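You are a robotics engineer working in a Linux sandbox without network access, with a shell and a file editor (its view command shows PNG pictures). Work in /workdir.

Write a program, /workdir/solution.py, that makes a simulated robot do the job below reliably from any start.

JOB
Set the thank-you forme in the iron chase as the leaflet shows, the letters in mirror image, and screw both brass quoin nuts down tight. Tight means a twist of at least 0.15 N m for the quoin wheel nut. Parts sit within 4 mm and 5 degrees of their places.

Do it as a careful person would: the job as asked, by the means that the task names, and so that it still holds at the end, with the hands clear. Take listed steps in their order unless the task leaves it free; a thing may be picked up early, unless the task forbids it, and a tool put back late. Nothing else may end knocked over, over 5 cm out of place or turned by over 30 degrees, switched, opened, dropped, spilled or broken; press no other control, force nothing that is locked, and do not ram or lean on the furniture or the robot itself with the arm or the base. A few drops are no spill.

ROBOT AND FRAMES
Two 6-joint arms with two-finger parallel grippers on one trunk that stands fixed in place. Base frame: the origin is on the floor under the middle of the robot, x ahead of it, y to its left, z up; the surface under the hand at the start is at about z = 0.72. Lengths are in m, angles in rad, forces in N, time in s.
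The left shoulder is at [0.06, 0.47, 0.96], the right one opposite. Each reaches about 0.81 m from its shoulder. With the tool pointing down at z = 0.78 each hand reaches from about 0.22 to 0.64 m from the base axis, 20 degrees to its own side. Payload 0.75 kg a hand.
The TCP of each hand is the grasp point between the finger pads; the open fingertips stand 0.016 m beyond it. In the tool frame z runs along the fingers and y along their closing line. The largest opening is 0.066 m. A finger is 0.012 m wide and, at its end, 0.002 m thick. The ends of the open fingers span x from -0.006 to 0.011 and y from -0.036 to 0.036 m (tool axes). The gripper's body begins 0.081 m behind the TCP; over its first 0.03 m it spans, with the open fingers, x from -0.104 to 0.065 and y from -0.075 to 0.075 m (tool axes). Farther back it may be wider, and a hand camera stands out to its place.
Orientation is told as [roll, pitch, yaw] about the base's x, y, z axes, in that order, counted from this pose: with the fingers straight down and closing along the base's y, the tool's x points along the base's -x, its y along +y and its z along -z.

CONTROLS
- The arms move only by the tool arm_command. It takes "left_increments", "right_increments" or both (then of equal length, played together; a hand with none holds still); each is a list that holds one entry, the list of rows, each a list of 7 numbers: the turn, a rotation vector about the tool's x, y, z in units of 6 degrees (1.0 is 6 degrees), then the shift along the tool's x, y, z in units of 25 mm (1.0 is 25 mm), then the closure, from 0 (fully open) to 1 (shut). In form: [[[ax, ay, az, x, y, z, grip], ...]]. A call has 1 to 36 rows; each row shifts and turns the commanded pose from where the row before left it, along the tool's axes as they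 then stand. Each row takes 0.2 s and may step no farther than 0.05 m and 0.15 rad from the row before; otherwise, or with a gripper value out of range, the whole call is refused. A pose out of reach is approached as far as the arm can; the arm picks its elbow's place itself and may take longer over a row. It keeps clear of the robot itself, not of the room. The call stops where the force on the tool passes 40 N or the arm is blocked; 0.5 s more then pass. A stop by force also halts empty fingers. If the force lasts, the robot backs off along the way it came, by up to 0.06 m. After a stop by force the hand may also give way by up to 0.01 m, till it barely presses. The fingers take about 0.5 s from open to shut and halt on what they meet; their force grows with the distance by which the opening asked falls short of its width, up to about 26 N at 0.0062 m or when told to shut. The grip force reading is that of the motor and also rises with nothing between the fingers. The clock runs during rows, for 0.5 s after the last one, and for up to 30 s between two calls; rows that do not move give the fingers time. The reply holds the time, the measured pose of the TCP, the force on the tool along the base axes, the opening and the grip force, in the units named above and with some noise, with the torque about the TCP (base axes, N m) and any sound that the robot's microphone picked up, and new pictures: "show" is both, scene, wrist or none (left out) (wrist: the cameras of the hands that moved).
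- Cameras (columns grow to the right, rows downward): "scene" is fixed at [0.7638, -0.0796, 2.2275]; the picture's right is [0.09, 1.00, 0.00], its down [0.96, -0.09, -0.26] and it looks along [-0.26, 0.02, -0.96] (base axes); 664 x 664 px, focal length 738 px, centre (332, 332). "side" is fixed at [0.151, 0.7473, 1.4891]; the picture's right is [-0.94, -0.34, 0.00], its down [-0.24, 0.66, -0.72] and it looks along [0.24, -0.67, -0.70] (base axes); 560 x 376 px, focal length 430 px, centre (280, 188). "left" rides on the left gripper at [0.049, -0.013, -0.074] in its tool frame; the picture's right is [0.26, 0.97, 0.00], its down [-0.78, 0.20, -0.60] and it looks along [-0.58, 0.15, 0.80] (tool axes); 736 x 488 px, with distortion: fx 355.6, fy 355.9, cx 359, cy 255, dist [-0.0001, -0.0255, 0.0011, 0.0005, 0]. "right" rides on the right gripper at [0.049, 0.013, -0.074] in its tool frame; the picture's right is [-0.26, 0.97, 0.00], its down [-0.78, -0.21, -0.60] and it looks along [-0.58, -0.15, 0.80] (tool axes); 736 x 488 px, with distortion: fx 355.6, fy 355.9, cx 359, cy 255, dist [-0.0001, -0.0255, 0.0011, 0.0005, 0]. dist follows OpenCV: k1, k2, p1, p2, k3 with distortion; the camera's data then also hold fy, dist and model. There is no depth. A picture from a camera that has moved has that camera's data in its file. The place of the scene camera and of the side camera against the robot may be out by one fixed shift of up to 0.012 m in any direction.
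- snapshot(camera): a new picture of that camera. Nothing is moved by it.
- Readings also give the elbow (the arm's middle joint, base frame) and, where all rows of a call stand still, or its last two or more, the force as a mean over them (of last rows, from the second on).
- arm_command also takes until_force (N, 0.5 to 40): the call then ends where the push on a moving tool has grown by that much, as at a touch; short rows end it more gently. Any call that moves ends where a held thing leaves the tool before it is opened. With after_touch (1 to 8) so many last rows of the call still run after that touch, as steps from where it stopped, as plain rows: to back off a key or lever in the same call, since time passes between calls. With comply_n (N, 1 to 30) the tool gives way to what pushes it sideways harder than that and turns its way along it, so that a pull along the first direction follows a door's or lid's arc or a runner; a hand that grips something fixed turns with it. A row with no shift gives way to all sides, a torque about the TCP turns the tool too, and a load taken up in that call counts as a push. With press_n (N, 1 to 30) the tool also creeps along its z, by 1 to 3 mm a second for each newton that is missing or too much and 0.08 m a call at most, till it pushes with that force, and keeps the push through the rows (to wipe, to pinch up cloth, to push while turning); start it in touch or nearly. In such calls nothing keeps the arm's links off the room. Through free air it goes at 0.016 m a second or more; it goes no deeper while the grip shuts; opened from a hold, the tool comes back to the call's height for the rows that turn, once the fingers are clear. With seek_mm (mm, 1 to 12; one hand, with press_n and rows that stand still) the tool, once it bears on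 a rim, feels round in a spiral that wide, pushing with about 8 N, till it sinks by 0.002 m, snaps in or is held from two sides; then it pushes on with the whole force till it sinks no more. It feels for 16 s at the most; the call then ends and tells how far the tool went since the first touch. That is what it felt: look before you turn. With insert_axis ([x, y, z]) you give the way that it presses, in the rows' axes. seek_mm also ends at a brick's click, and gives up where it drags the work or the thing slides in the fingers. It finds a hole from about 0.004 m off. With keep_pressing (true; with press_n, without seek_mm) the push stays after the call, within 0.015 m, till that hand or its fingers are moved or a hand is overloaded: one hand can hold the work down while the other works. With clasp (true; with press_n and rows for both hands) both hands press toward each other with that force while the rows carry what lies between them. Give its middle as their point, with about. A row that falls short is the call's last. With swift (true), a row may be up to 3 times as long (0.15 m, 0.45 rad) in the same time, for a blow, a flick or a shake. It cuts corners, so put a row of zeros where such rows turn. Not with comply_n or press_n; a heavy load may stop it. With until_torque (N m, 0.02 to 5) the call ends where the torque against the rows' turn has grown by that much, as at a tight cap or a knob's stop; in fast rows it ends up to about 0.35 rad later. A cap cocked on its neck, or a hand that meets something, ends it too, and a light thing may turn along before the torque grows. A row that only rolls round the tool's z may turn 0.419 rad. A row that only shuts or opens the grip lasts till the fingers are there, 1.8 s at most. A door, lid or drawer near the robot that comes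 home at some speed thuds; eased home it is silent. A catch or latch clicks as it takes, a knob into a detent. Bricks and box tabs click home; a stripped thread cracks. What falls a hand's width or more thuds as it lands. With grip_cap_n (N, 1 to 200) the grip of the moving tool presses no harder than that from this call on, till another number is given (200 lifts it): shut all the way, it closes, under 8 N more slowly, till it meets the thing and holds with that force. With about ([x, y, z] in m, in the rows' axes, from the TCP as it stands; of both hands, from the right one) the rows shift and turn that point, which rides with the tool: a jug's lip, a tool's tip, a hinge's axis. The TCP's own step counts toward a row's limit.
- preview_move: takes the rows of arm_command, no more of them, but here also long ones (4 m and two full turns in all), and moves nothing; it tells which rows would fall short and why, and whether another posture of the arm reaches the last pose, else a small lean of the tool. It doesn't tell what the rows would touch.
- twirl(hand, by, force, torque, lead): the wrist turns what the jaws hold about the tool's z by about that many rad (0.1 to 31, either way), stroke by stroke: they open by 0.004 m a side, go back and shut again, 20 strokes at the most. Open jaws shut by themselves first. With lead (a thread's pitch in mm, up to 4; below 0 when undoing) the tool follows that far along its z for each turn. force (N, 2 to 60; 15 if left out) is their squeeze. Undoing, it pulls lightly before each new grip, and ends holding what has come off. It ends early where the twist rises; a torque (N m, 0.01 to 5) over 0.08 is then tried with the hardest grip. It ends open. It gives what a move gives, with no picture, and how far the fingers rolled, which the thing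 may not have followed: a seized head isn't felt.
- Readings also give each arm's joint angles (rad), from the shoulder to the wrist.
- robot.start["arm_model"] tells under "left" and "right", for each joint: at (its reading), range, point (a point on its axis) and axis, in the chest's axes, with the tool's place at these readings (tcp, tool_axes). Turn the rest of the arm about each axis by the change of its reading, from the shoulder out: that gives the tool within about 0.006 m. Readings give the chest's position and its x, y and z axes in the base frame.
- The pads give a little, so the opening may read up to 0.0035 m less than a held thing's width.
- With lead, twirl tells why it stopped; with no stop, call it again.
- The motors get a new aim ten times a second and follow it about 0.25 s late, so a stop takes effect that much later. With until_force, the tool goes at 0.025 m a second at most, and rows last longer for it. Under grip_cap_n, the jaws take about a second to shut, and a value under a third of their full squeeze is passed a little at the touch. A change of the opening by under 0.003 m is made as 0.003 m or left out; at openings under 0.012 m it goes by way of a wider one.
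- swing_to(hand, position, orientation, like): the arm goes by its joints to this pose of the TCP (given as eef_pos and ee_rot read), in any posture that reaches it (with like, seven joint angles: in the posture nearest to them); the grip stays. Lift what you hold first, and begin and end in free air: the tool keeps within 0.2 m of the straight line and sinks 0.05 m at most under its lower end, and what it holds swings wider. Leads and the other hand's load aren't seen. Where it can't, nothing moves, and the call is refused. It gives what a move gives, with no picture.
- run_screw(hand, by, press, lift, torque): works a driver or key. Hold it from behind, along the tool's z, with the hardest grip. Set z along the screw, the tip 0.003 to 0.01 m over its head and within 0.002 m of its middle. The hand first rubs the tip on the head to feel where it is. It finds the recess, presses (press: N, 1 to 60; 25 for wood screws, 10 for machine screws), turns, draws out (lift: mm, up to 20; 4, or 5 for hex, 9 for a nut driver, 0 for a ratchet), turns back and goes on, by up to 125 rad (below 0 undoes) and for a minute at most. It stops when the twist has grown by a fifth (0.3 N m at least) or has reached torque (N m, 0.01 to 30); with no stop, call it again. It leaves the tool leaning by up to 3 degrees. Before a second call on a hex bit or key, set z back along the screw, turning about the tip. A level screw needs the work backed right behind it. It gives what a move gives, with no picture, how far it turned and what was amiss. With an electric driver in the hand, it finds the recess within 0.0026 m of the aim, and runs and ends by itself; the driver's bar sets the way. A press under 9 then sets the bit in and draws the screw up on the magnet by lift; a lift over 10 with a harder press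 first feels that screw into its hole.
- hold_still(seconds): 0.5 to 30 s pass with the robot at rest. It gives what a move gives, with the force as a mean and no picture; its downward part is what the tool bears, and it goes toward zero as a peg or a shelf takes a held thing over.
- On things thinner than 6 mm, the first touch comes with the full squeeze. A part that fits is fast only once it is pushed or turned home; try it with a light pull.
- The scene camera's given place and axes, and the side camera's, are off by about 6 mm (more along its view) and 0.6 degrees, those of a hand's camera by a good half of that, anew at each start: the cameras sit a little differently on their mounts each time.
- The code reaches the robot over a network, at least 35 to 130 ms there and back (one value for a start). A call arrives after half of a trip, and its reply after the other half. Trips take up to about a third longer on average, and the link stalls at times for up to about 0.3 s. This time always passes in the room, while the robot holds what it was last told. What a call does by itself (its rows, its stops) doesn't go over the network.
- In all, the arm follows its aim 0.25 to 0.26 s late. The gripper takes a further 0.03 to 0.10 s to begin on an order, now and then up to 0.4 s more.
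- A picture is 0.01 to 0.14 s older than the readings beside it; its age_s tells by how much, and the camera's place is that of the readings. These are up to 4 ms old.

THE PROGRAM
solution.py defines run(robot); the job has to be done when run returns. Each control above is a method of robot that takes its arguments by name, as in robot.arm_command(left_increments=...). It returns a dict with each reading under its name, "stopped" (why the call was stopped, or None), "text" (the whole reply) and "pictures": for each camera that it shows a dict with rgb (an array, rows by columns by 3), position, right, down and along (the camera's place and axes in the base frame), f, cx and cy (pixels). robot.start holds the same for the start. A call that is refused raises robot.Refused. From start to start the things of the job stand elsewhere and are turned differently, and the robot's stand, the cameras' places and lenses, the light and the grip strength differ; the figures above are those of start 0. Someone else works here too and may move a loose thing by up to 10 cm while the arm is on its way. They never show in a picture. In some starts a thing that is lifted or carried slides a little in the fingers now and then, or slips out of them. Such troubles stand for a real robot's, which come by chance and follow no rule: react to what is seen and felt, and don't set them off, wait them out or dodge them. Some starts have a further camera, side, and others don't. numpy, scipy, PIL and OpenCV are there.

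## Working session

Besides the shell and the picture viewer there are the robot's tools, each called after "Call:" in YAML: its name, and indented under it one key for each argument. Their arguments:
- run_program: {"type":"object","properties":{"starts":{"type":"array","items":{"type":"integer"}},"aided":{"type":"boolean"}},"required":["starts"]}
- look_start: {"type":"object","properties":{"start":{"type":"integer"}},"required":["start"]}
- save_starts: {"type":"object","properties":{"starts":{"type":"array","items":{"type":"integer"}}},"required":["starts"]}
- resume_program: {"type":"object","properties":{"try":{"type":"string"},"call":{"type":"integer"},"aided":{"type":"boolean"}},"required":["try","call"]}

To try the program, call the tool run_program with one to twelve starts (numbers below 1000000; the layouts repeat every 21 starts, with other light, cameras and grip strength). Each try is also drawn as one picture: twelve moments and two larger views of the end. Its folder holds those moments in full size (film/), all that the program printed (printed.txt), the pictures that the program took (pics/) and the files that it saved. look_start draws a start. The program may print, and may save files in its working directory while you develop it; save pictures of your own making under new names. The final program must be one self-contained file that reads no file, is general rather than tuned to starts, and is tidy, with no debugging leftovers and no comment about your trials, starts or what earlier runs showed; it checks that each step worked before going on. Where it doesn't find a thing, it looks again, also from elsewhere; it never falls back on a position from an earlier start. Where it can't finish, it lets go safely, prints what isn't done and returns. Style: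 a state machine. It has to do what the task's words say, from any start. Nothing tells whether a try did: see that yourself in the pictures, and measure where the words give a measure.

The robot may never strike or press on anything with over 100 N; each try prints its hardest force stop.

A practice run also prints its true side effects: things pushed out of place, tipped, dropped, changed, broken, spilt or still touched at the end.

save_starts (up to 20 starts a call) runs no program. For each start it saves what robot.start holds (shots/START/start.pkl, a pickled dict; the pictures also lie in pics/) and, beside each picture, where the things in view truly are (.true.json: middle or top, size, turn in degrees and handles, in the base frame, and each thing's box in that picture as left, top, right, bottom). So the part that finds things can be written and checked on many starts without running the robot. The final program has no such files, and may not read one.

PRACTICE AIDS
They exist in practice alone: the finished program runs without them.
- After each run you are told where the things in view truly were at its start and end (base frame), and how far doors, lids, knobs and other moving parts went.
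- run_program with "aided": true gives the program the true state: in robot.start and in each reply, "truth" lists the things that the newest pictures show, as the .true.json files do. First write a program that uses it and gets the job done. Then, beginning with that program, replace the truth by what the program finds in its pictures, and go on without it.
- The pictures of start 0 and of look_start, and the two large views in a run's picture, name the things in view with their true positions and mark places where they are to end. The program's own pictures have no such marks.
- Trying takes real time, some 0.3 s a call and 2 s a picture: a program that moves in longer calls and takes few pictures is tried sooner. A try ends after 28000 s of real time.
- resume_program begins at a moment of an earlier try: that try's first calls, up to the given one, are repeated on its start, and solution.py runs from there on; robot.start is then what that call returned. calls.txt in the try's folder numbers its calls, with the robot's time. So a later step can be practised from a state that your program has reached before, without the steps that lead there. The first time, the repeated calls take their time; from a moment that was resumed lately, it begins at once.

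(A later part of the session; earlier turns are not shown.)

View /workdir/tmp/a.png

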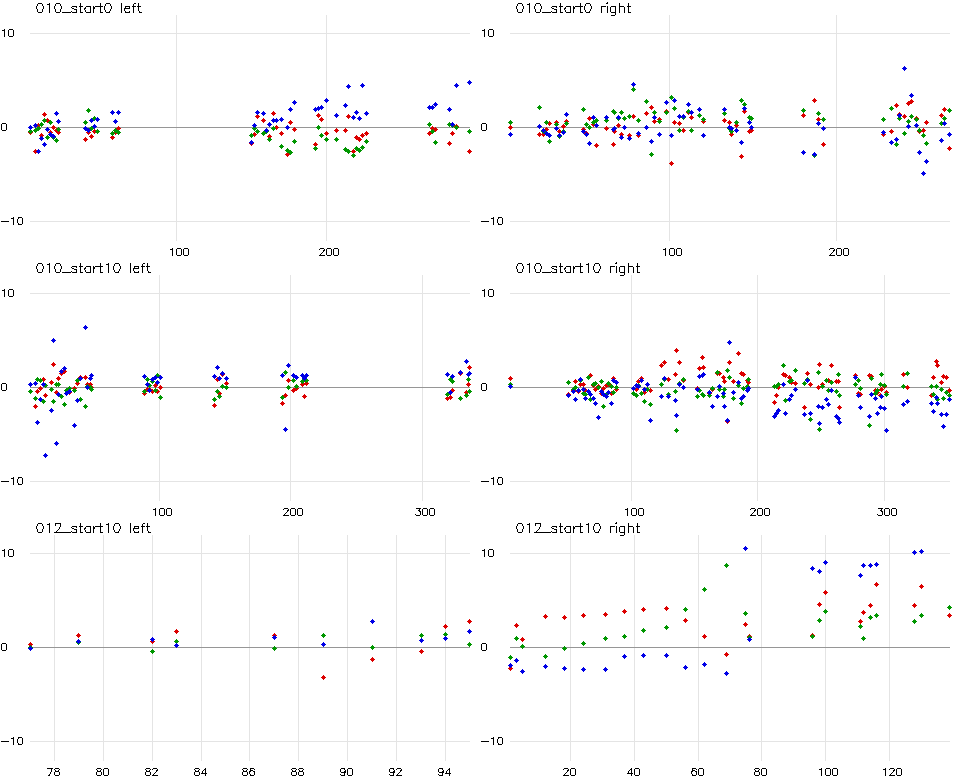

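```bash
cd /workdir; ls; ls src dev runs; wc -l src/*.py; cat src/00_head.py src/10_geometry.py src/20_kinematics.py
```

```text
dev
pics
runs
shots
solution.py
src
start0
tmp
dev:
arm0.py
base0.py
build.py
common.py
core.py
exp1.py
fake.py
hook.py
kin.py
mock.py
opt.py
replay.py
resume.py
sfm.py
t1.py
t10.py
t11.py
t12.py
t13.py
t14.py
t15.py
t16.py
t17.py
t18.py
t19.py
t2.py
t20.py
t21.py
t22.py
t23.py
t24.py
t25.py
t26.py
t27.py
t28.py
t29.py
t3.py
t4.py
t5.py
t6.py
t7.py
t8.py
t9.py
viz.py
x1.py

runs:
002_start0
003_start0
004_start0
004_start1
005_start0
005_start2
005_start5
007_start0
007_start10
007_start12
007_start19
007_start3
007_start8
008_start0
008_start10
008_start19
009_start0
009_start10
010_start0
010_start10
011_start10
012_start10

src:
00_head.py
10_geometry.py
20_kinematics.py
30_sight.py
40_arm.py
50_chase.py
60_parts.py
62_tracking.py
65_leaflet.py
70_room.py
75_forme.py
80_plans.py
85_survey.py
90_job.py
   14 src/00_head.py
  101 src/10_geometry.py
   71 src/20_kinematics.py
  212 src/30_sight.py
  208 src/40_arm.py
  117 src/50_chase.py
  212 src/60_parts.py
   25 src/62_tracking.py
   26 src/65_leaflet.py
  113 src/70_room.py
   27 src/75_forme.py
  220 src/80_plans.py
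   43 src/85_survey.py
  359 src/90_job.py
 1748 total
"""Sets the thank-you forme in the chase and screws both quoin nuts down.

Lengths are in mm, angles in rad, poses are 4 x 4 matrices in the base frame.
A part's frame lies in the middle of its underside, with x along its length.
The chase's frame lies in the middle of its bed, x away from the robot.
"""
import itertools
from dataclasses import dataclass

import cv2
import numpy as np
from scipy import ndimage
from scipy.optimize import least_squares
from scipy.spatial.transform import Rotation
# ---------------------------------------------------------------- geometry

def turn(axis, angle):
    """Rotation about axis 0, 1 or 2; the angle may be an array."""
    angle = np.asarray(angle, float)
    out = np.tile(np.eye(4), angle.shape + (1, 1))
    i, j = (axis + 1) % 3, (axis + 2) % 3
    out[..., i, i] = out[..., j, j] = np.cos(angle)
    out[..., j, i] = np.sin(angle)
    out[..., i, j] = -np.sin(angle)
    return out


def shift(x, y, z):
    """Translation; the lengths may be arrays."""
    offset = np.stack(np.broadcast_arrays(x, y, z), -1)
    out = np.tile(np.eye(4), offset.shape[:-1] + (1, 1))
    out[..., :3, 3] = offset
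    return out


def level(x, y, z, yaw):
    return shift(x, y, z) @ turn(2, yaw)


def frame(rotation, position):
    out = np.eye(4)
    out[:3, :3], out[:3, 3] = rotation, position
    return out


def twist(vector):
    """Pose from a translation and a rotation vector."""
    return frame(Rotation.from_rotvec(vector[3:]).as_matrix(), vector[:3])


def untwist(pose):
    return np.r_[pose[:3, 3], Rotation.from_matrix(pose[:3, :3]).as_rotvec()]


def inverse(pose):
    return np.linalg.inv(pose)


def moved(pose, points):
    return points @ np.swapaxes(pose[..., :3, :3], -1, -2) + pose[..., None, :3, 3]


def origin(pose):
    return pose[..., :3, 3]


def heading(pose):
    return np.arctan2(-pose[..., 0, 1], pose[..., 1, 1])


def wrap(angle, period=2 * np.pi):
    return (angle + period / 2) % period - period / 2


def length(vectors):
    return np.linalg.norm(vectors, axis=-1)


def grid(*axes):
    """All combinations of the axes' values, one array for each axis."""
    return [a.ravel() for a in np.meshgrid(*axes, indexing="ij")]


def span(reach, step):
    """Values from -reach to reach that include zero."""
    return np.arange(-round(reach / step), round(reach / step) + 1) * float(step)


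@dataclass
class Box:
    """A box that stands on the origin of its pose."""
    pose: np.ndarray
    size: tuple

    def local(self, points):
        return moved(inverse(self.pose), points) - [0, 0, self.size[2] / 2]

    def distance(self, points):
        beyond = np.abs(self.local(points)) - np.array(self.size) / 2
        return length(np.maximum(beyond, 0)) + np.minimum(beyond.max(-1), 0)

    def crossed(self, eye, points):
        """Where the lines from the eye to the points enter the box: 0 at the eye, 1 at the point."""
        start = self.local(eye[None])
        way = self.local(points) - start + 1e-9
        half = np.sign(way) * self.size / 2
        enter, leave = ((-half - start) / way).max(-1), ((half - start) / way).min(-1)
        return np.where((enter < leave) & (leave > 0), enter, np.inf)

    def surface(self, step):
        """Points on the box's edges."""
        ticks = [np.linspace(-s / 2, s / 2, int(s / step) + 2) for s in self.size]
        points = np.stack(grid(*ticks), -1)
        on_faces = np.isclose(np.abs(points), np.array(self.size) / 2).sum(1)
        return moved(self.pose, points[on_faces >= 2] + [0, 0, self.size[2] / 2])
# -------------------------------------------------------------- kinematics

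SHOULDERS = {"left": np.array([60.0, 470.0, 960.0]), "right": np.array([60.0, -470.0, 960.0])}
UPPER_ARM = (59.55, 300.0)
FOREARM = 300.0
HAND = 199.7
JOINT_LOW = np.array([-3.054, -1.815, 0.38, -3.054, 0.2, -3.054])
JOINT_HIGH = np.array([3.054, 1.2217, 3.106, 3.054, 2.199, 3.054])
DOWN = turn(1, np.pi)
FULL_OPENING = 66.0
TIP = np.array([3.2, 0.0, 16.25])


def forward(side, joints):
    """Pose of the tool for the joint angles."""
    q = np.moveaxis(np.asarray(joints), -1, 0)
    return (shift(*SHOULDERS[side]) @ turn(2, q[0]) @ turn(1, q[1]) @ shift(UPPER_ARM[0], 0, UPPER_ARM[1])
            @ turn(1, q[2] - np.pi / 2) @ shift(FOREARM, 0, 0) @ turn(0, q[3]) @ turn(1, q[4])
            @ turn(0, q[5]) @ shift(HAND, 0, 0) @ turn(1, np.pi / 2))


def wrist_of(side, pose):
    return origin(pose) - HAND * pose[..., :3, 2] - SHOULDERS[side]


def backward(side, pose):
    """Joint angles for a tool pose, elbow up; out of reach, the elbow comes out straight."""
    wrist = wrist_of(side, pose)
    upper, crook, far = np.hypot(*UPPER_ARM), np.arctan2(*UPPER_ARM), length(wrist)
    waist = np.arctan2(wrist[..., 1], wrist[..., 0])
    shoulder = (np.arccos(wrist[..., 2] / far) - crook
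                - np.arccos(np.clip((upper ** 2 + far ** 2 - FOREARM ** 2) / (2 * upper * far), -1, 1)))
    elbow = np.pi + crook - np.arccos(np.clip((upper ** 2 + FOREARM ** 2 - far ** 2) / (2 * upper * FOREARM), -1, 1))
    rest = turn(1, np.pi / 2 - shoulder - elbow) @ turn(2, -waist) @ pose @ turn(1, -np.pi / 2)
    return np.stack([waist, shoulder, elbow, np.arctan2(rest[..., 1, 0], -rest[..., 2, 0]),
                     np.arccos(np.clip(rest[..., 0, 0], -1, 1)), np.arctan2(rest[..., 0, 1], rest[..., 0, 2])], -1)


def hand_pose(x, y, z, yaw, lean=0.0, roll=0.0):
    """Tool pose with the fingertips at a point, pointing down but for a lean towards yaw and a roll about it."""
    return level(x, y, z, yaw) @ turn(1, -np.asarray(lean)) @ turn(0, roll) @ DOWN @ shift(*-TIP)


def tip_of(pose):
    return origin(pose @ shift(*TIP))


def raised(pose, height):
    return shift(0, 0, height) @ pose


def sweep(side, start, end, steps, bulge=0.0):
    """Poses from start to end with the wrist on an arc about the shoulder and the hand turning about the vertical."""
    keys = []
    for pose in (start, end):
        wrist = wrist_of(side, pose)
        waist = np.arctan2(wrist[1], wrist[0])
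        roll, pitch, yaw = Rotation.from_matrix((pose @ DOWN)[:3, :3]).as_euler("xyz")
        keys.append(np.array([waist, length(wrist[:2]), tip_of(pose)[2], wrap(yaw - waist), pitch, roll]))
    waist, radius, height, yaw, pitch, roll = (keys[0] + np.outer(steps, keys[1] - keys[0])).T
    x, y, _ = SHOULDERS[side]
    radius += bulge * np.sin(np.pi * steps)
    poses = (level(x + radius * np.cos(waist), y + radius * np.sin(waist), 0, waist + yaw)
             @ turn(1, pitch) @ turn(0, roll) @ DOWN @ shift(0, 0, HAND))
    return raised(poses, height - tip_of(poses)[:, 2])


def straight(start, end, steps):
    """Poses from start to end with the tool on a straight line."""
    change = untwist(inverse(start) @ end)
    return np.array([start @ twist(change * step) for step in steps])
```

```bash
cd /workdir; cat src/30_sight.py src/40_arm.py
```

```text
# ------------------------------------------------------------------- sight

BRIGHT = np.array([1.0, 1.0, 1.0]) / 3
YELLOW = np.array([0.0, 1.0, -1.0])
RED = np.array([1.0, -1.25, 0.25])
GREEN = np.array([0.0, 1.3, -0.5])


@dataclass
class Outline:
    """Points on edges; across each edge, going outward, the colour rises along contrast."""
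    points: np.ndarray
    along: np.ndarray
    outward: np.ndarray
    contrast: np.ndarray
    either_way: np.ndarray

    def __getitem__(self, keep):
        return Outline(*(field[keep] for field in vars(self).values()))

    def __add__(self, other):
        return Outline(*(np.concatenate(pair) for pair in zip(vars(self).values(), vars(other).values())))

    def placed(self, pose):
        rotation = pose[:3, :3].T
        return Outline(moved(pose, self.points), self.along @ rotation, self.outward @ rotation,
                       self.contrast, self.either_way)

    def faces(self, eye):
        return ((eye - self.points) * self.outward).sum(1) > 0

    def silhouette(self, eye, depth):
        """The outline of a prism with this top rim: its foot where the wall is in view."""
        return Outline(self.points - np.outer(self.faces(eye), [0, 0, depth]), self.along, self.outward,
                       self.contrast, self.either_way)


def rim(corners, z, step, contrast, either_way=False):
    """Outline of a level polygon, counter-clockwise about its inside."""
    corners = np.c_[corners, np.full(len(corners), z)]
    corners = corners[length(corners - np.roll(corners, 1, 0)) > 0]
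    points, along = [], []
    for start, end in zip(corners, np.roll(corners, -1, 0)):
        count = max(1, round(length(end - start) / step))
        points.append(start + np.outer((np.arange(count) + 0.5) / count, end - start))
        along.append(np.tile((end - start) / length(end - start), (count, 1)))
    points, along = np.concatenate(points), np.concatenate(along)
    return Outline(points, along, np.cross(along, [0, 0, 1]), np.tile(contrast, (len(points), 1)),
                   np.full(len(points), either_way))


def rectangle(long, wide):
    return np.array([[1, 1], [-1, 1], [-1, -1], [1, -1]]) * [long / 2, wide / 2]


def circle(diameter, count):
    angles = np.arange(count) * 2 * np.pi / count
    return np.c_[np.cos(angles), np.sin(angles)] * diameter / 2 / np.cos(np.pi / count)


class View:
    """A picture and the pose of its camera (right, down, along)."""

    def __init__(self, picture, pose=None):
        axes = np.array([picture["right"], picture["down"], picture["along"]]).T
        self.pose = frame(axes, np.array(picture["position"]) * 1000) if pose is None else pose
        self.rgb = cv2.GaussianBlur(picture["rgb"].astype(np.float32), (0, 0), 0.7)
        self.focal = np.array([picture["f"], picture.get("fy", picture["f"])])
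        self.centre = np.array([picture["cx"], picture["cy"]])
        self.distortion = picture.get("dist", np.zeros(5))
        self.free = np.zeros(self.rgb.shape[:2], np.uint8)
        self.free[3:-3, 3:-3] = 1

    @property
    def eye(self):
        return origin(self.pose)

    def project(self, points):
        local = (points - self.eye) @ self.pose[:3, :3]
        x, y = (local[..., i] / np.maximum(local[..., 2], 1.0) for i in (0, 1))
        k1, k2, p1, p2, k3 = self.distortion
        r2 = np.minimum(x * x + y * y, 2.0)
        gain = 1 + r2 * (k1 + r2 * (k2 + r2 * k3))
        bent = [x * gain + 2 * p1 * x * y + p2 * (r2 + 2 * x * x), y * gain + p1 * (r2 + 2 * y * y) + 2 * p2 * x * y]
        return np.clip(np.stack(bent, -1) * self.focal + self.centre, -9000, 9000)

    def rays(self, pixels):
        """Unit vectors through these pixels, in the camera's own frame."""
        plain = ((pixels - self.centre) / self.focal).reshape(-1, 1, 2)
        plain = cv2.undistortPoints(plain.astype(float), np.eye(3), np.array(self.distortion, float)).reshape(-1, 2)
        rays = np.c_[plain, np.ones(len(plain))]
        return (rays / length(rays)[:, None]).reshape(pixels.shape[:-1] + (3,))

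    def on_level(self, pixels, z):
        """The points at height z that show at these pixels."""
        rays = self.rays(pixels) @ self.pose[:3, :3].T
        return self.eye + rays * ((z - self.eye[2]) / np.minimum(rays[..., 2], -1e-3))[..., None]

    def segments(self):
        """The ends of the long straight edges in the picture."""
        grey = np.clip(20 * np.sqrt(self.rgb @ BRIGHT), 0, 255).astype(np.uint8)
        lines = cv2.createLineSegmentDetector().detect(grey)[0]
        ends = np.zeros((0, 2, 2)) if lines is None else lines.reshape(-1, 2, 2).astype(float)
        return ends[(length(ends[:, 0] - ends[:, 1]) > 30) & (self.sample(self.free, ends.mean(1)) > 0)]

    def hide(self, points, margin):
        """Blinds the view to the hull of these points."""
        hull = cv2.convexHull(np.round(self.project(points)).astype(np.int32))
        cv2.fillConvexPoly(self.free, hull, 0)
        cv2.polylines(self.free, [hull], True, 0, 2 * margin + 1)

    @staticmethod
    def sample(image, pixels):
        flat = pixels.reshape(-1, 2).astype(np.float32)
        rows = np.resize(flat, (len(flat) // 1024 + 1, 1024, 2))
        values = cv2.remap(image, rows, None, cv2.INTER_LINEAR).reshape((-1,) + image.shape[2:])
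        return values[:len(flat)].reshape(pixels.shape[:-1] + image.shape[2:])

    def colours(self, points):
        return self.sample(self.rgb, self.project(points))

    def sees(self, points, blockers=()):
        seen = self.sample(self.free, self.project(points)) > 0
        for box in blockers:
            seen &= box.crossed(self.eye, points) > 0.985
        return seen

    def normals(self, outline):
        """Where an outline lies in the picture, with its direction and its outward normal there."""
        pixels = self.project(outline.points)
        along = self.project(outline.points + 0.1 * outline.along) - pixels
        along /= length(along)[:, None] + 1e-12
        normal = along[:, ::-1] * [1, -1]
        outward = self.project(outline.points + 0.1 * outline.outward) - pixels
        return pixels, along, normal * np.sign((outward * normal).sum(1))[:, None]

    def edges(self, outline, reach):
        """For each point the strongest edge within reach (px): its pixel, its normal and whether it is clear."""
        pixels, along, normal = self.normals(outline)
        across = np.arange(-reach - 1, reach + 2)
        strips = (pixels[:, None, None] + across[:, None, None] * normal[:, None, None]
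                  + np.arange(-2, 3)[:, None] * along[:, None, None])
        profile = (self.sample(self.rgb, strips).mean(2) * outline.contrast[:, None]).sum(2)
        slope = profile[:, 2:] - profile[:, :-2]
        slope = np.where(outline.either_way[:, None], np.abs(slope), slope)
        slope *= self.sample(self.free, strips[:, 1:-1, 2])
        before, middle, after = slope[:, :-2], slope[:, 1:-1], slope[:, 2:]
        peaks = np.where((middle >= before) & (middle > after), middle, 0)
        best = (np.sqrt(np.maximum(peaks, 0)) * (1 - 0.5 * (across[2:-2] / reach) ** 2)).argmax(1)
        before, middle, after, peak = (a[np.arange(len(best)), best] for a in (before, middle, after, peaks))
        offset = across[2:-2][best] + np.clip(0.5 * (after - before) / (2 * middle - before - after + 1e-6), -1, 1)
        return pixels + offset[:, None] * normal, normal, peak > 2.5


@dataclass
class Fit:
    values: np.ndarray
    doubt: np.ndarray
    matched: int
    share: float
    pose: np.ndarray


def visible_outline(view, shape, pose, blockers=()):
    outline = shape(moved(inverse(pose), view.eye[None])[0])
    return outline[view.sees(moved(pose, outline.points), blockers)]


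def fit(views, shape, poses_of, spread, reaches, start=None, blockers=()):
    """Finds the values for which the shape, at poses_of(values) in the views, lies on their edges.

    The values are taken to lie about spread from zero. Edges are sought within each of the reaches (px) in turn.
    """
    spread = np.maximum(spread, 1e-6)
    values = np.zeros(len(spread)) if start is None else start
    prior = np.diag(1 / spread ** 2)

    def misses(trial):
        return np.concatenate([((view.project(moved(pose, points)) - pixels) * normal).sum(1)
                               for pose, (view, points, pixels, normal) in zip(poses_of(trial), matches)])

    for reach in reaches:
        matches, expected = [], 0
        for view, pose in zip(views, poses_of(values)):
            outline = visible_outline(view, shape, pose, blockers)
            pixels, normal, clear = view.edges(outline.placed(pose), reach)
            matches.append((view, outline.points[clear], pixels[clear], normal[clear]))
            expected += len(clear)
        errors = misses(values)
        slopes = np.array([(misses(values + nudge) - errors) / nudge.sum() for nudge in np.diag(spread / 1000)]).T
        for scale in (reach, reach / 1.5, reach / 2, reach / 3):
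            weighted = slopes.T / (1 + (errors / scale) ** 2) ** 2
            information = weighted @ slopes + prior
            step = -np.linalg.solve(information, weighted @ errors + prior @ values)
            values, errors = values + step, errors + slopes @ step
    matched = int((np.abs(errors) < reaches[-1] / 3).sum())
    return Fit(values, np.sqrt(np.diag(np.linalg.inv(information))), matched, matched / max(expected, 1),
               poses_of(values)[0])


def fit_pose(views, shape, guess, spread, reaches=(8, 5, 3, 3), blockers=()):
    """Fits a pose that lies within about spread of the guess, along and about the guess's own axes."""
    return fit(views, shape, lambda values: [guess @ twist(values)] * len(views), np.array(spread, float), reaches,
               blockers=blockers)


def edge_scores(view, outline, poses, aside):
    """How well an outline meets edges in the view at each of the poses, by the colours so far to its sides."""
    outside, inside = (view.project(moved(poses, outline.points + way * outline.outward)) for way in (aside, -aside))
    rise = ((view.sample(view.rgb, outside) - view.sample(view.rgb, inside)) * outline.contrast).sum(-1)
    rise = np.where(outline.either_way, np.abs(rise), rise)
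    return (np.tanh(rise / 20) * view.sample(view.free, outside) * view.sample(view.free, inside)).mean(-1)
# -------------------------------------------------------------------- arms

CAMERA_MOUNTS = {"left": twist([49.22, -12.87, -73.51, -0.5439, -0.4184, 1.2644]),
                 "right": twist([49.21, 12.86, -74.18, -0.4482, -0.5825, 1.7592])}
# By how much each joint trails its aim: a fixed part, and a part for each unit of weight on it.
JOINT_SAG = np.array([[0.0, -5.4, 0.0, 0.0, 0.0, 0.0], [0.0, 6.3, 8.0, 26.0, 26.0, 0.0]]) / 1000
JOINT_FRICTION = np.array([[2.2, 1.1, 2.0, 2.5, 3.5, 2.8], [0.0, 5.7, 6.0, 0.0, 0.0, 0.0]]) / 1000
ROW_TURN, ROW_SHIFT, ROWS_PER_CALL = np.radians(6), 25.0, 36


def finger_section(back):
    """A finger's cross section this far behind its end: x from and to, y from and to beyond half the opening."""
    return -1.7 - 0.36 * back, 8.1 + 0.2 * back, 0.0, 2.3 + 0.43 * back


def both_fingers(points, opening):
    points = np.asarray(points) + [0, opening / 2, 0]
    return [points, points * [1, -1, 1]]


def finger_outline(opening):
    """The edges of both fingers that a hand's camera sees against the table."""
    lines = [((6.6, 0, 16.25), (-0.2, 0, 16.25), (0, -1, 1), 5), ((-2.7, 0.28, 13.44), (-22.9, 5.85, -42.8), (0, -1, 0), 14),
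             ((8.5, 3.18, 14.07), (16.1, 19.44, -23.6), (0, 1, 1), 12)]
    points = np.concatenate([np.linspace(start, end, count) for start, end, _, count in lines])
    along = np.concatenate([np.tile(np.subtract(end, start), (count, 1)) for start, end, _, count in lines])
    outward = np.concatenate([np.tile(way, (count, 1)) for _, _, way, count in lines])
    return Outline(np.concatenate(both_fingers(points, opening)), np.concatenate(both_fingers(along, 0)) / 10,
                   np.concatenate(both_fingers(outward, 0)), np.tile(BRIGHT, (2 * len(points), 1)),
                   np.zeros(2 * len(points), bool))


def finger_hulls(opening):
    taper = [(8.1, 0, 16.3), (-1.7, 0, 16.3), (8.1, 2.3, 16.3), (-1.7, 2.3, 16.3), (-30.4, 7.9, -64), (-30.4, 30, -64),
             (24.3, 7.9, -64), (21.1, 30, -48)]
    knuckle = [(24 * np.cos(a), y, 24 * np.sin(a) - 62) for a in np.linspace(0, 2, 8) for y in (6, 27)]
    return both_fingers(taper, opening) + both_fingers(knuckle, opening)


def finger_points(opening, backs=(0, 2, 4, 6.5, 9, 12, 15, 18, 22, 27, 35, 45)):
    """Points on both fingers, in the tool's frame."""
    points = []
    for back in backs:
        x0, x1, y0, y1 = finger_section(back)
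        points += [(x, y, TIP[2] - back) for x in np.linspace(x0, x1, 4) for y in (y0, y1)]
        points += [(x, y1 / 2, TIP[2] - back) for x in (x0, x1)]
    return np.concatenate(both_fingers(points, opening))


BODY_POINTS = np.concatenate([Box(shift(0, 0, -111), (76, 150, 30)).surface(30),
                              Box(shift(-66, 0, -121), (84, 56, 40)).surface(30),
                              Box(shift(49, 0, -100), (44, 70, 32)).surface(35),
                              Box(shift(0, 0, -60), (60, 120, 22)).surface(30),
                              Box(shift(0, 0, -220), (90, 90, 100)).surface(50)])


def eased(start, end, speed):
    """Steps from 0 to 1 for a move between two poses at about speed mm a row, slow at both ends."""
    change = untwist(inverse(start) @ end)
    count = int(max(length(change[:3]) / speed, length(change[3:]) / 0.11)) + 2
    steps = np.arange(1, count + 1) / count
    return steps - 0.5 * np.sin(2 * np.pi * steps) / (2 * np.pi)


def weight_on(joints):
    """How hard the arm's own weight bears on each joint."""
    def height(q):
        elbow = (UPPER_ARM[1] * np.cos(q[..., 1]) - UPPER_ARM[0] * np.sin(q[..., 1])) / FOREARM
        return 2 * elbow + np.cos(q[..., 1] + q[..., 2]) + 0.3 * forward("left", q)[..., 2, 2]

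    return (height(joints[..., None, :] + 1e-4 * np.eye(6)) - height(joints)[..., None]) / 1e-4


class Setback(Exception):
    """A step did not work out."""


class Arm:
    """One arm. Its poses are true ones: the readings, corrected by what its camera has shown.

    The errors hold in every posture; the drift is what is left of them just where the arm is.
    """

    def __init__(self, robot, side):
        self.robot, self.side = robot, side
        self.errors, self.drift = np.zeros(8), np.eye(4)
        self.mount = CAMERA_MOUNTS[side]
        self.trim = np.zeros((2, 6))
        self.read(robot.start)
        self.aim, self.asked_opening = self.reading, self.opening
        self.blank = None
        self.load, self.in_hand = None, None
        self.parked = False

    def read(self, reply):
        self.reply = reply
        rotation = Rotation.from_euler("xyz", reply[self.side + "_ee_rot"]).as_matrix() @ DOWN[:3, :3]
        self.reading = frame(rotation, np.array(reply[self.side + "_eef_pos"]) * 1000)
        self.joints = backward(self.side, self.reading)
        self.opening = reply[self.side + "_grip_width"] * 1000
        self.force = np.array(reply.get(self.side + "_mean force", reply[self.side + "_contact_force"]))

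    @property
    def pose(self):
        return self.drift @ forward(self.side, self.joints + self.errors[:6])

    def joints_for(self, poses):
        return backward(self.side, inverse(self.drift) @ poses) - self.errors[:6]

    def camera(self, joints, errors):
        """The camera's pose for errors in the six joints and in its own tilt about the fingertips."""
        tilt = shift(*TIP) @ turn(0, errors[..., 6]) @ turn(1, errors[..., 7]) @ shift(*-TIP)
        return forward(self.side, joints + errors[..., :6]) @ tilt @ self.mount

    def slack(self, poses):
        """How far the joints stay from their limits in these poses."""
        joints = self.joints_for(poses)
        return np.minimum(joints - JOINT_LOW, JOINT_HIGH - joints).min(-1)

    def lead(self, joints, ways):
        """How far the aims must lie beyond these joint angles, for joints that go up (1), down (-1) or stay (0)."""
        weight = weight_on(joints)
        return (JOINT_SAG[0] + JOINT_SAG[1] * weight + ways * (JOINT_FRICTION[0] + JOINT_FRICTION[1] * np.abs(weight))
                + self.trim.mean(0) + ways * (self.trim[1] - self.trim[0]) / 2)

    def anchor(self):
        """Makes the pose that the rows count from a known one."""
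        aim = forward(self.side, self.joints + self.lead(self.joints, 0))
        self.read(self.robot.swing_to(hand=self.side, position=(origin(aim) / 1000).tolist(),
                                      orientation=Rotation.from_matrix((aim @ DOWN)[:3, :3]).as_euler("xyz").tolist(),
                                      like=list(self.reply[self.side + "_joint angles"])))
        self.aim = aim

    def send(self, aims, **options):
        """Plays joint aims, one row each, with more rows wherever a step would be too long."""
        rows, last = [], backward(self.side, self.aim)
        for aim in np.clip(aims, JOINT_LOW + 0.002, JOINT_HIGH - 0.002):
            step = untwist(inverse(self.aim) @ forward(self.side, aim))
            count = int(max(length(step[:3]) / 45, length(step[3:]) / 0.135)) + 1
            for pose in forward(self.side, np.linspace(last, aim, count + 1)[1:]):
                step = untwist(inverse(self.aim) @ pose)
                rows.append([*(step[3:] / ROW_TURN).tolist(), *(step[:3] / ROW_SHIFT).tolist(),
                             float(np.clip(1 - self.asked_opening / FULL_OPENING, 0, 1))])
                self.aim = pose
            last = aim
        for first in range(0, len(rows), ROWS_PER_CALL):
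            final = first + ROWS_PER_CALL >= len(rows)
            self.read(self.robot.arm_command(**{self.side + "_increments": [rows[first:first + ROWS_PER_CALL]]},
                                             **(options if final else {})))
            if self.reply["stopped"]:
                self.aim = self.reading
                raise Setback(self.reply["stopped"])

    def stay(self, rows=1, **options):
        self.send(np.tile(backward(self.side, self.aim), (rows, 1)), **options)

    def follow(self, poses, free=True, rest=0, **options):
        """Runs along the poses, each joint's aim leading by its friction. Moves through free air trim that lead."""
        path = np.vstack([self.joints, self.joints_for(poses)])
        pace = np.diff(path, axis=0) * min(len(poses), 8)
        ways = np.sign(pace) * (np.abs(pace) > 0.0012)
        aims = np.vstack([path[0] + self.lead(path[0], ways[0]), path[1:] + self.lead(path[1:], ways)])
        self.send(np.vstack([aims] + [aims[-1]] * rest), **options)
        if free:
            left = np.clip(path[-1] - self.joints, -0.006, 0.006)
            self.trim = np.clip(self.trim + 0.3 * left * [ways[-1] < 0, ways[-1] > 0], -0.012, 0.012)

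    def glide(self, end, speed=10, **options):
        self.follow(straight(self.pose, end, eased(self.pose, end, speed)), **options)

    def miss(self, target):
        """How far the fingertips are from a pose, with its turn counted at 100 mm."""
        return max(length(tip_of(self.pose) - tip_of(target)), 100 * length(untwist(inverse(self.pose) @ target)[3:]))

    def settle(self, target, within, tries=5):
        for _ in range(tries):
            if self.miss(target) > within:
                self.follow(target[None])

    def grip(self, opening):
        self.asked_opening = opening
        self.stay(3)

    def picture(self):
        self.stay(show="wrist")
        return self.reply["pictures"][self.side]

    def view_of(self, picture):
        view = View(picture, self.drift @ self.camera(self.joints, self.errors))
        view.arm, view.joints = self, self.joints
        for hull in finger_hulls(self.opening):
            view.hide(moved(self.pose, hull), 4)
        return view

    def look(self):
        return self.view_of(self.picture())

    def find_mount(self, picture):
        """Finds the camera's place on the hand from a picture of the open fingers."""
        nominal = CAMERA_MOUNTS[self.side]
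        outline = finger_outline(self.opening).placed(inverse(nominal))
        found = fit_pose([View(picture, np.eye(4))], lambda eye: outline, np.eye(4),
                         [3, 3, 3, 0.003, 0.003, 0.003], (40, 30, 20, 12, 8, 5, 3, 3))
        if found.share > 0.75:
            self.mount = nominal @ inverse(found.pose)
        self.blank = self.view_of(picture)
        self.blank.pose = self.mount
        return found.share > 0.75
```

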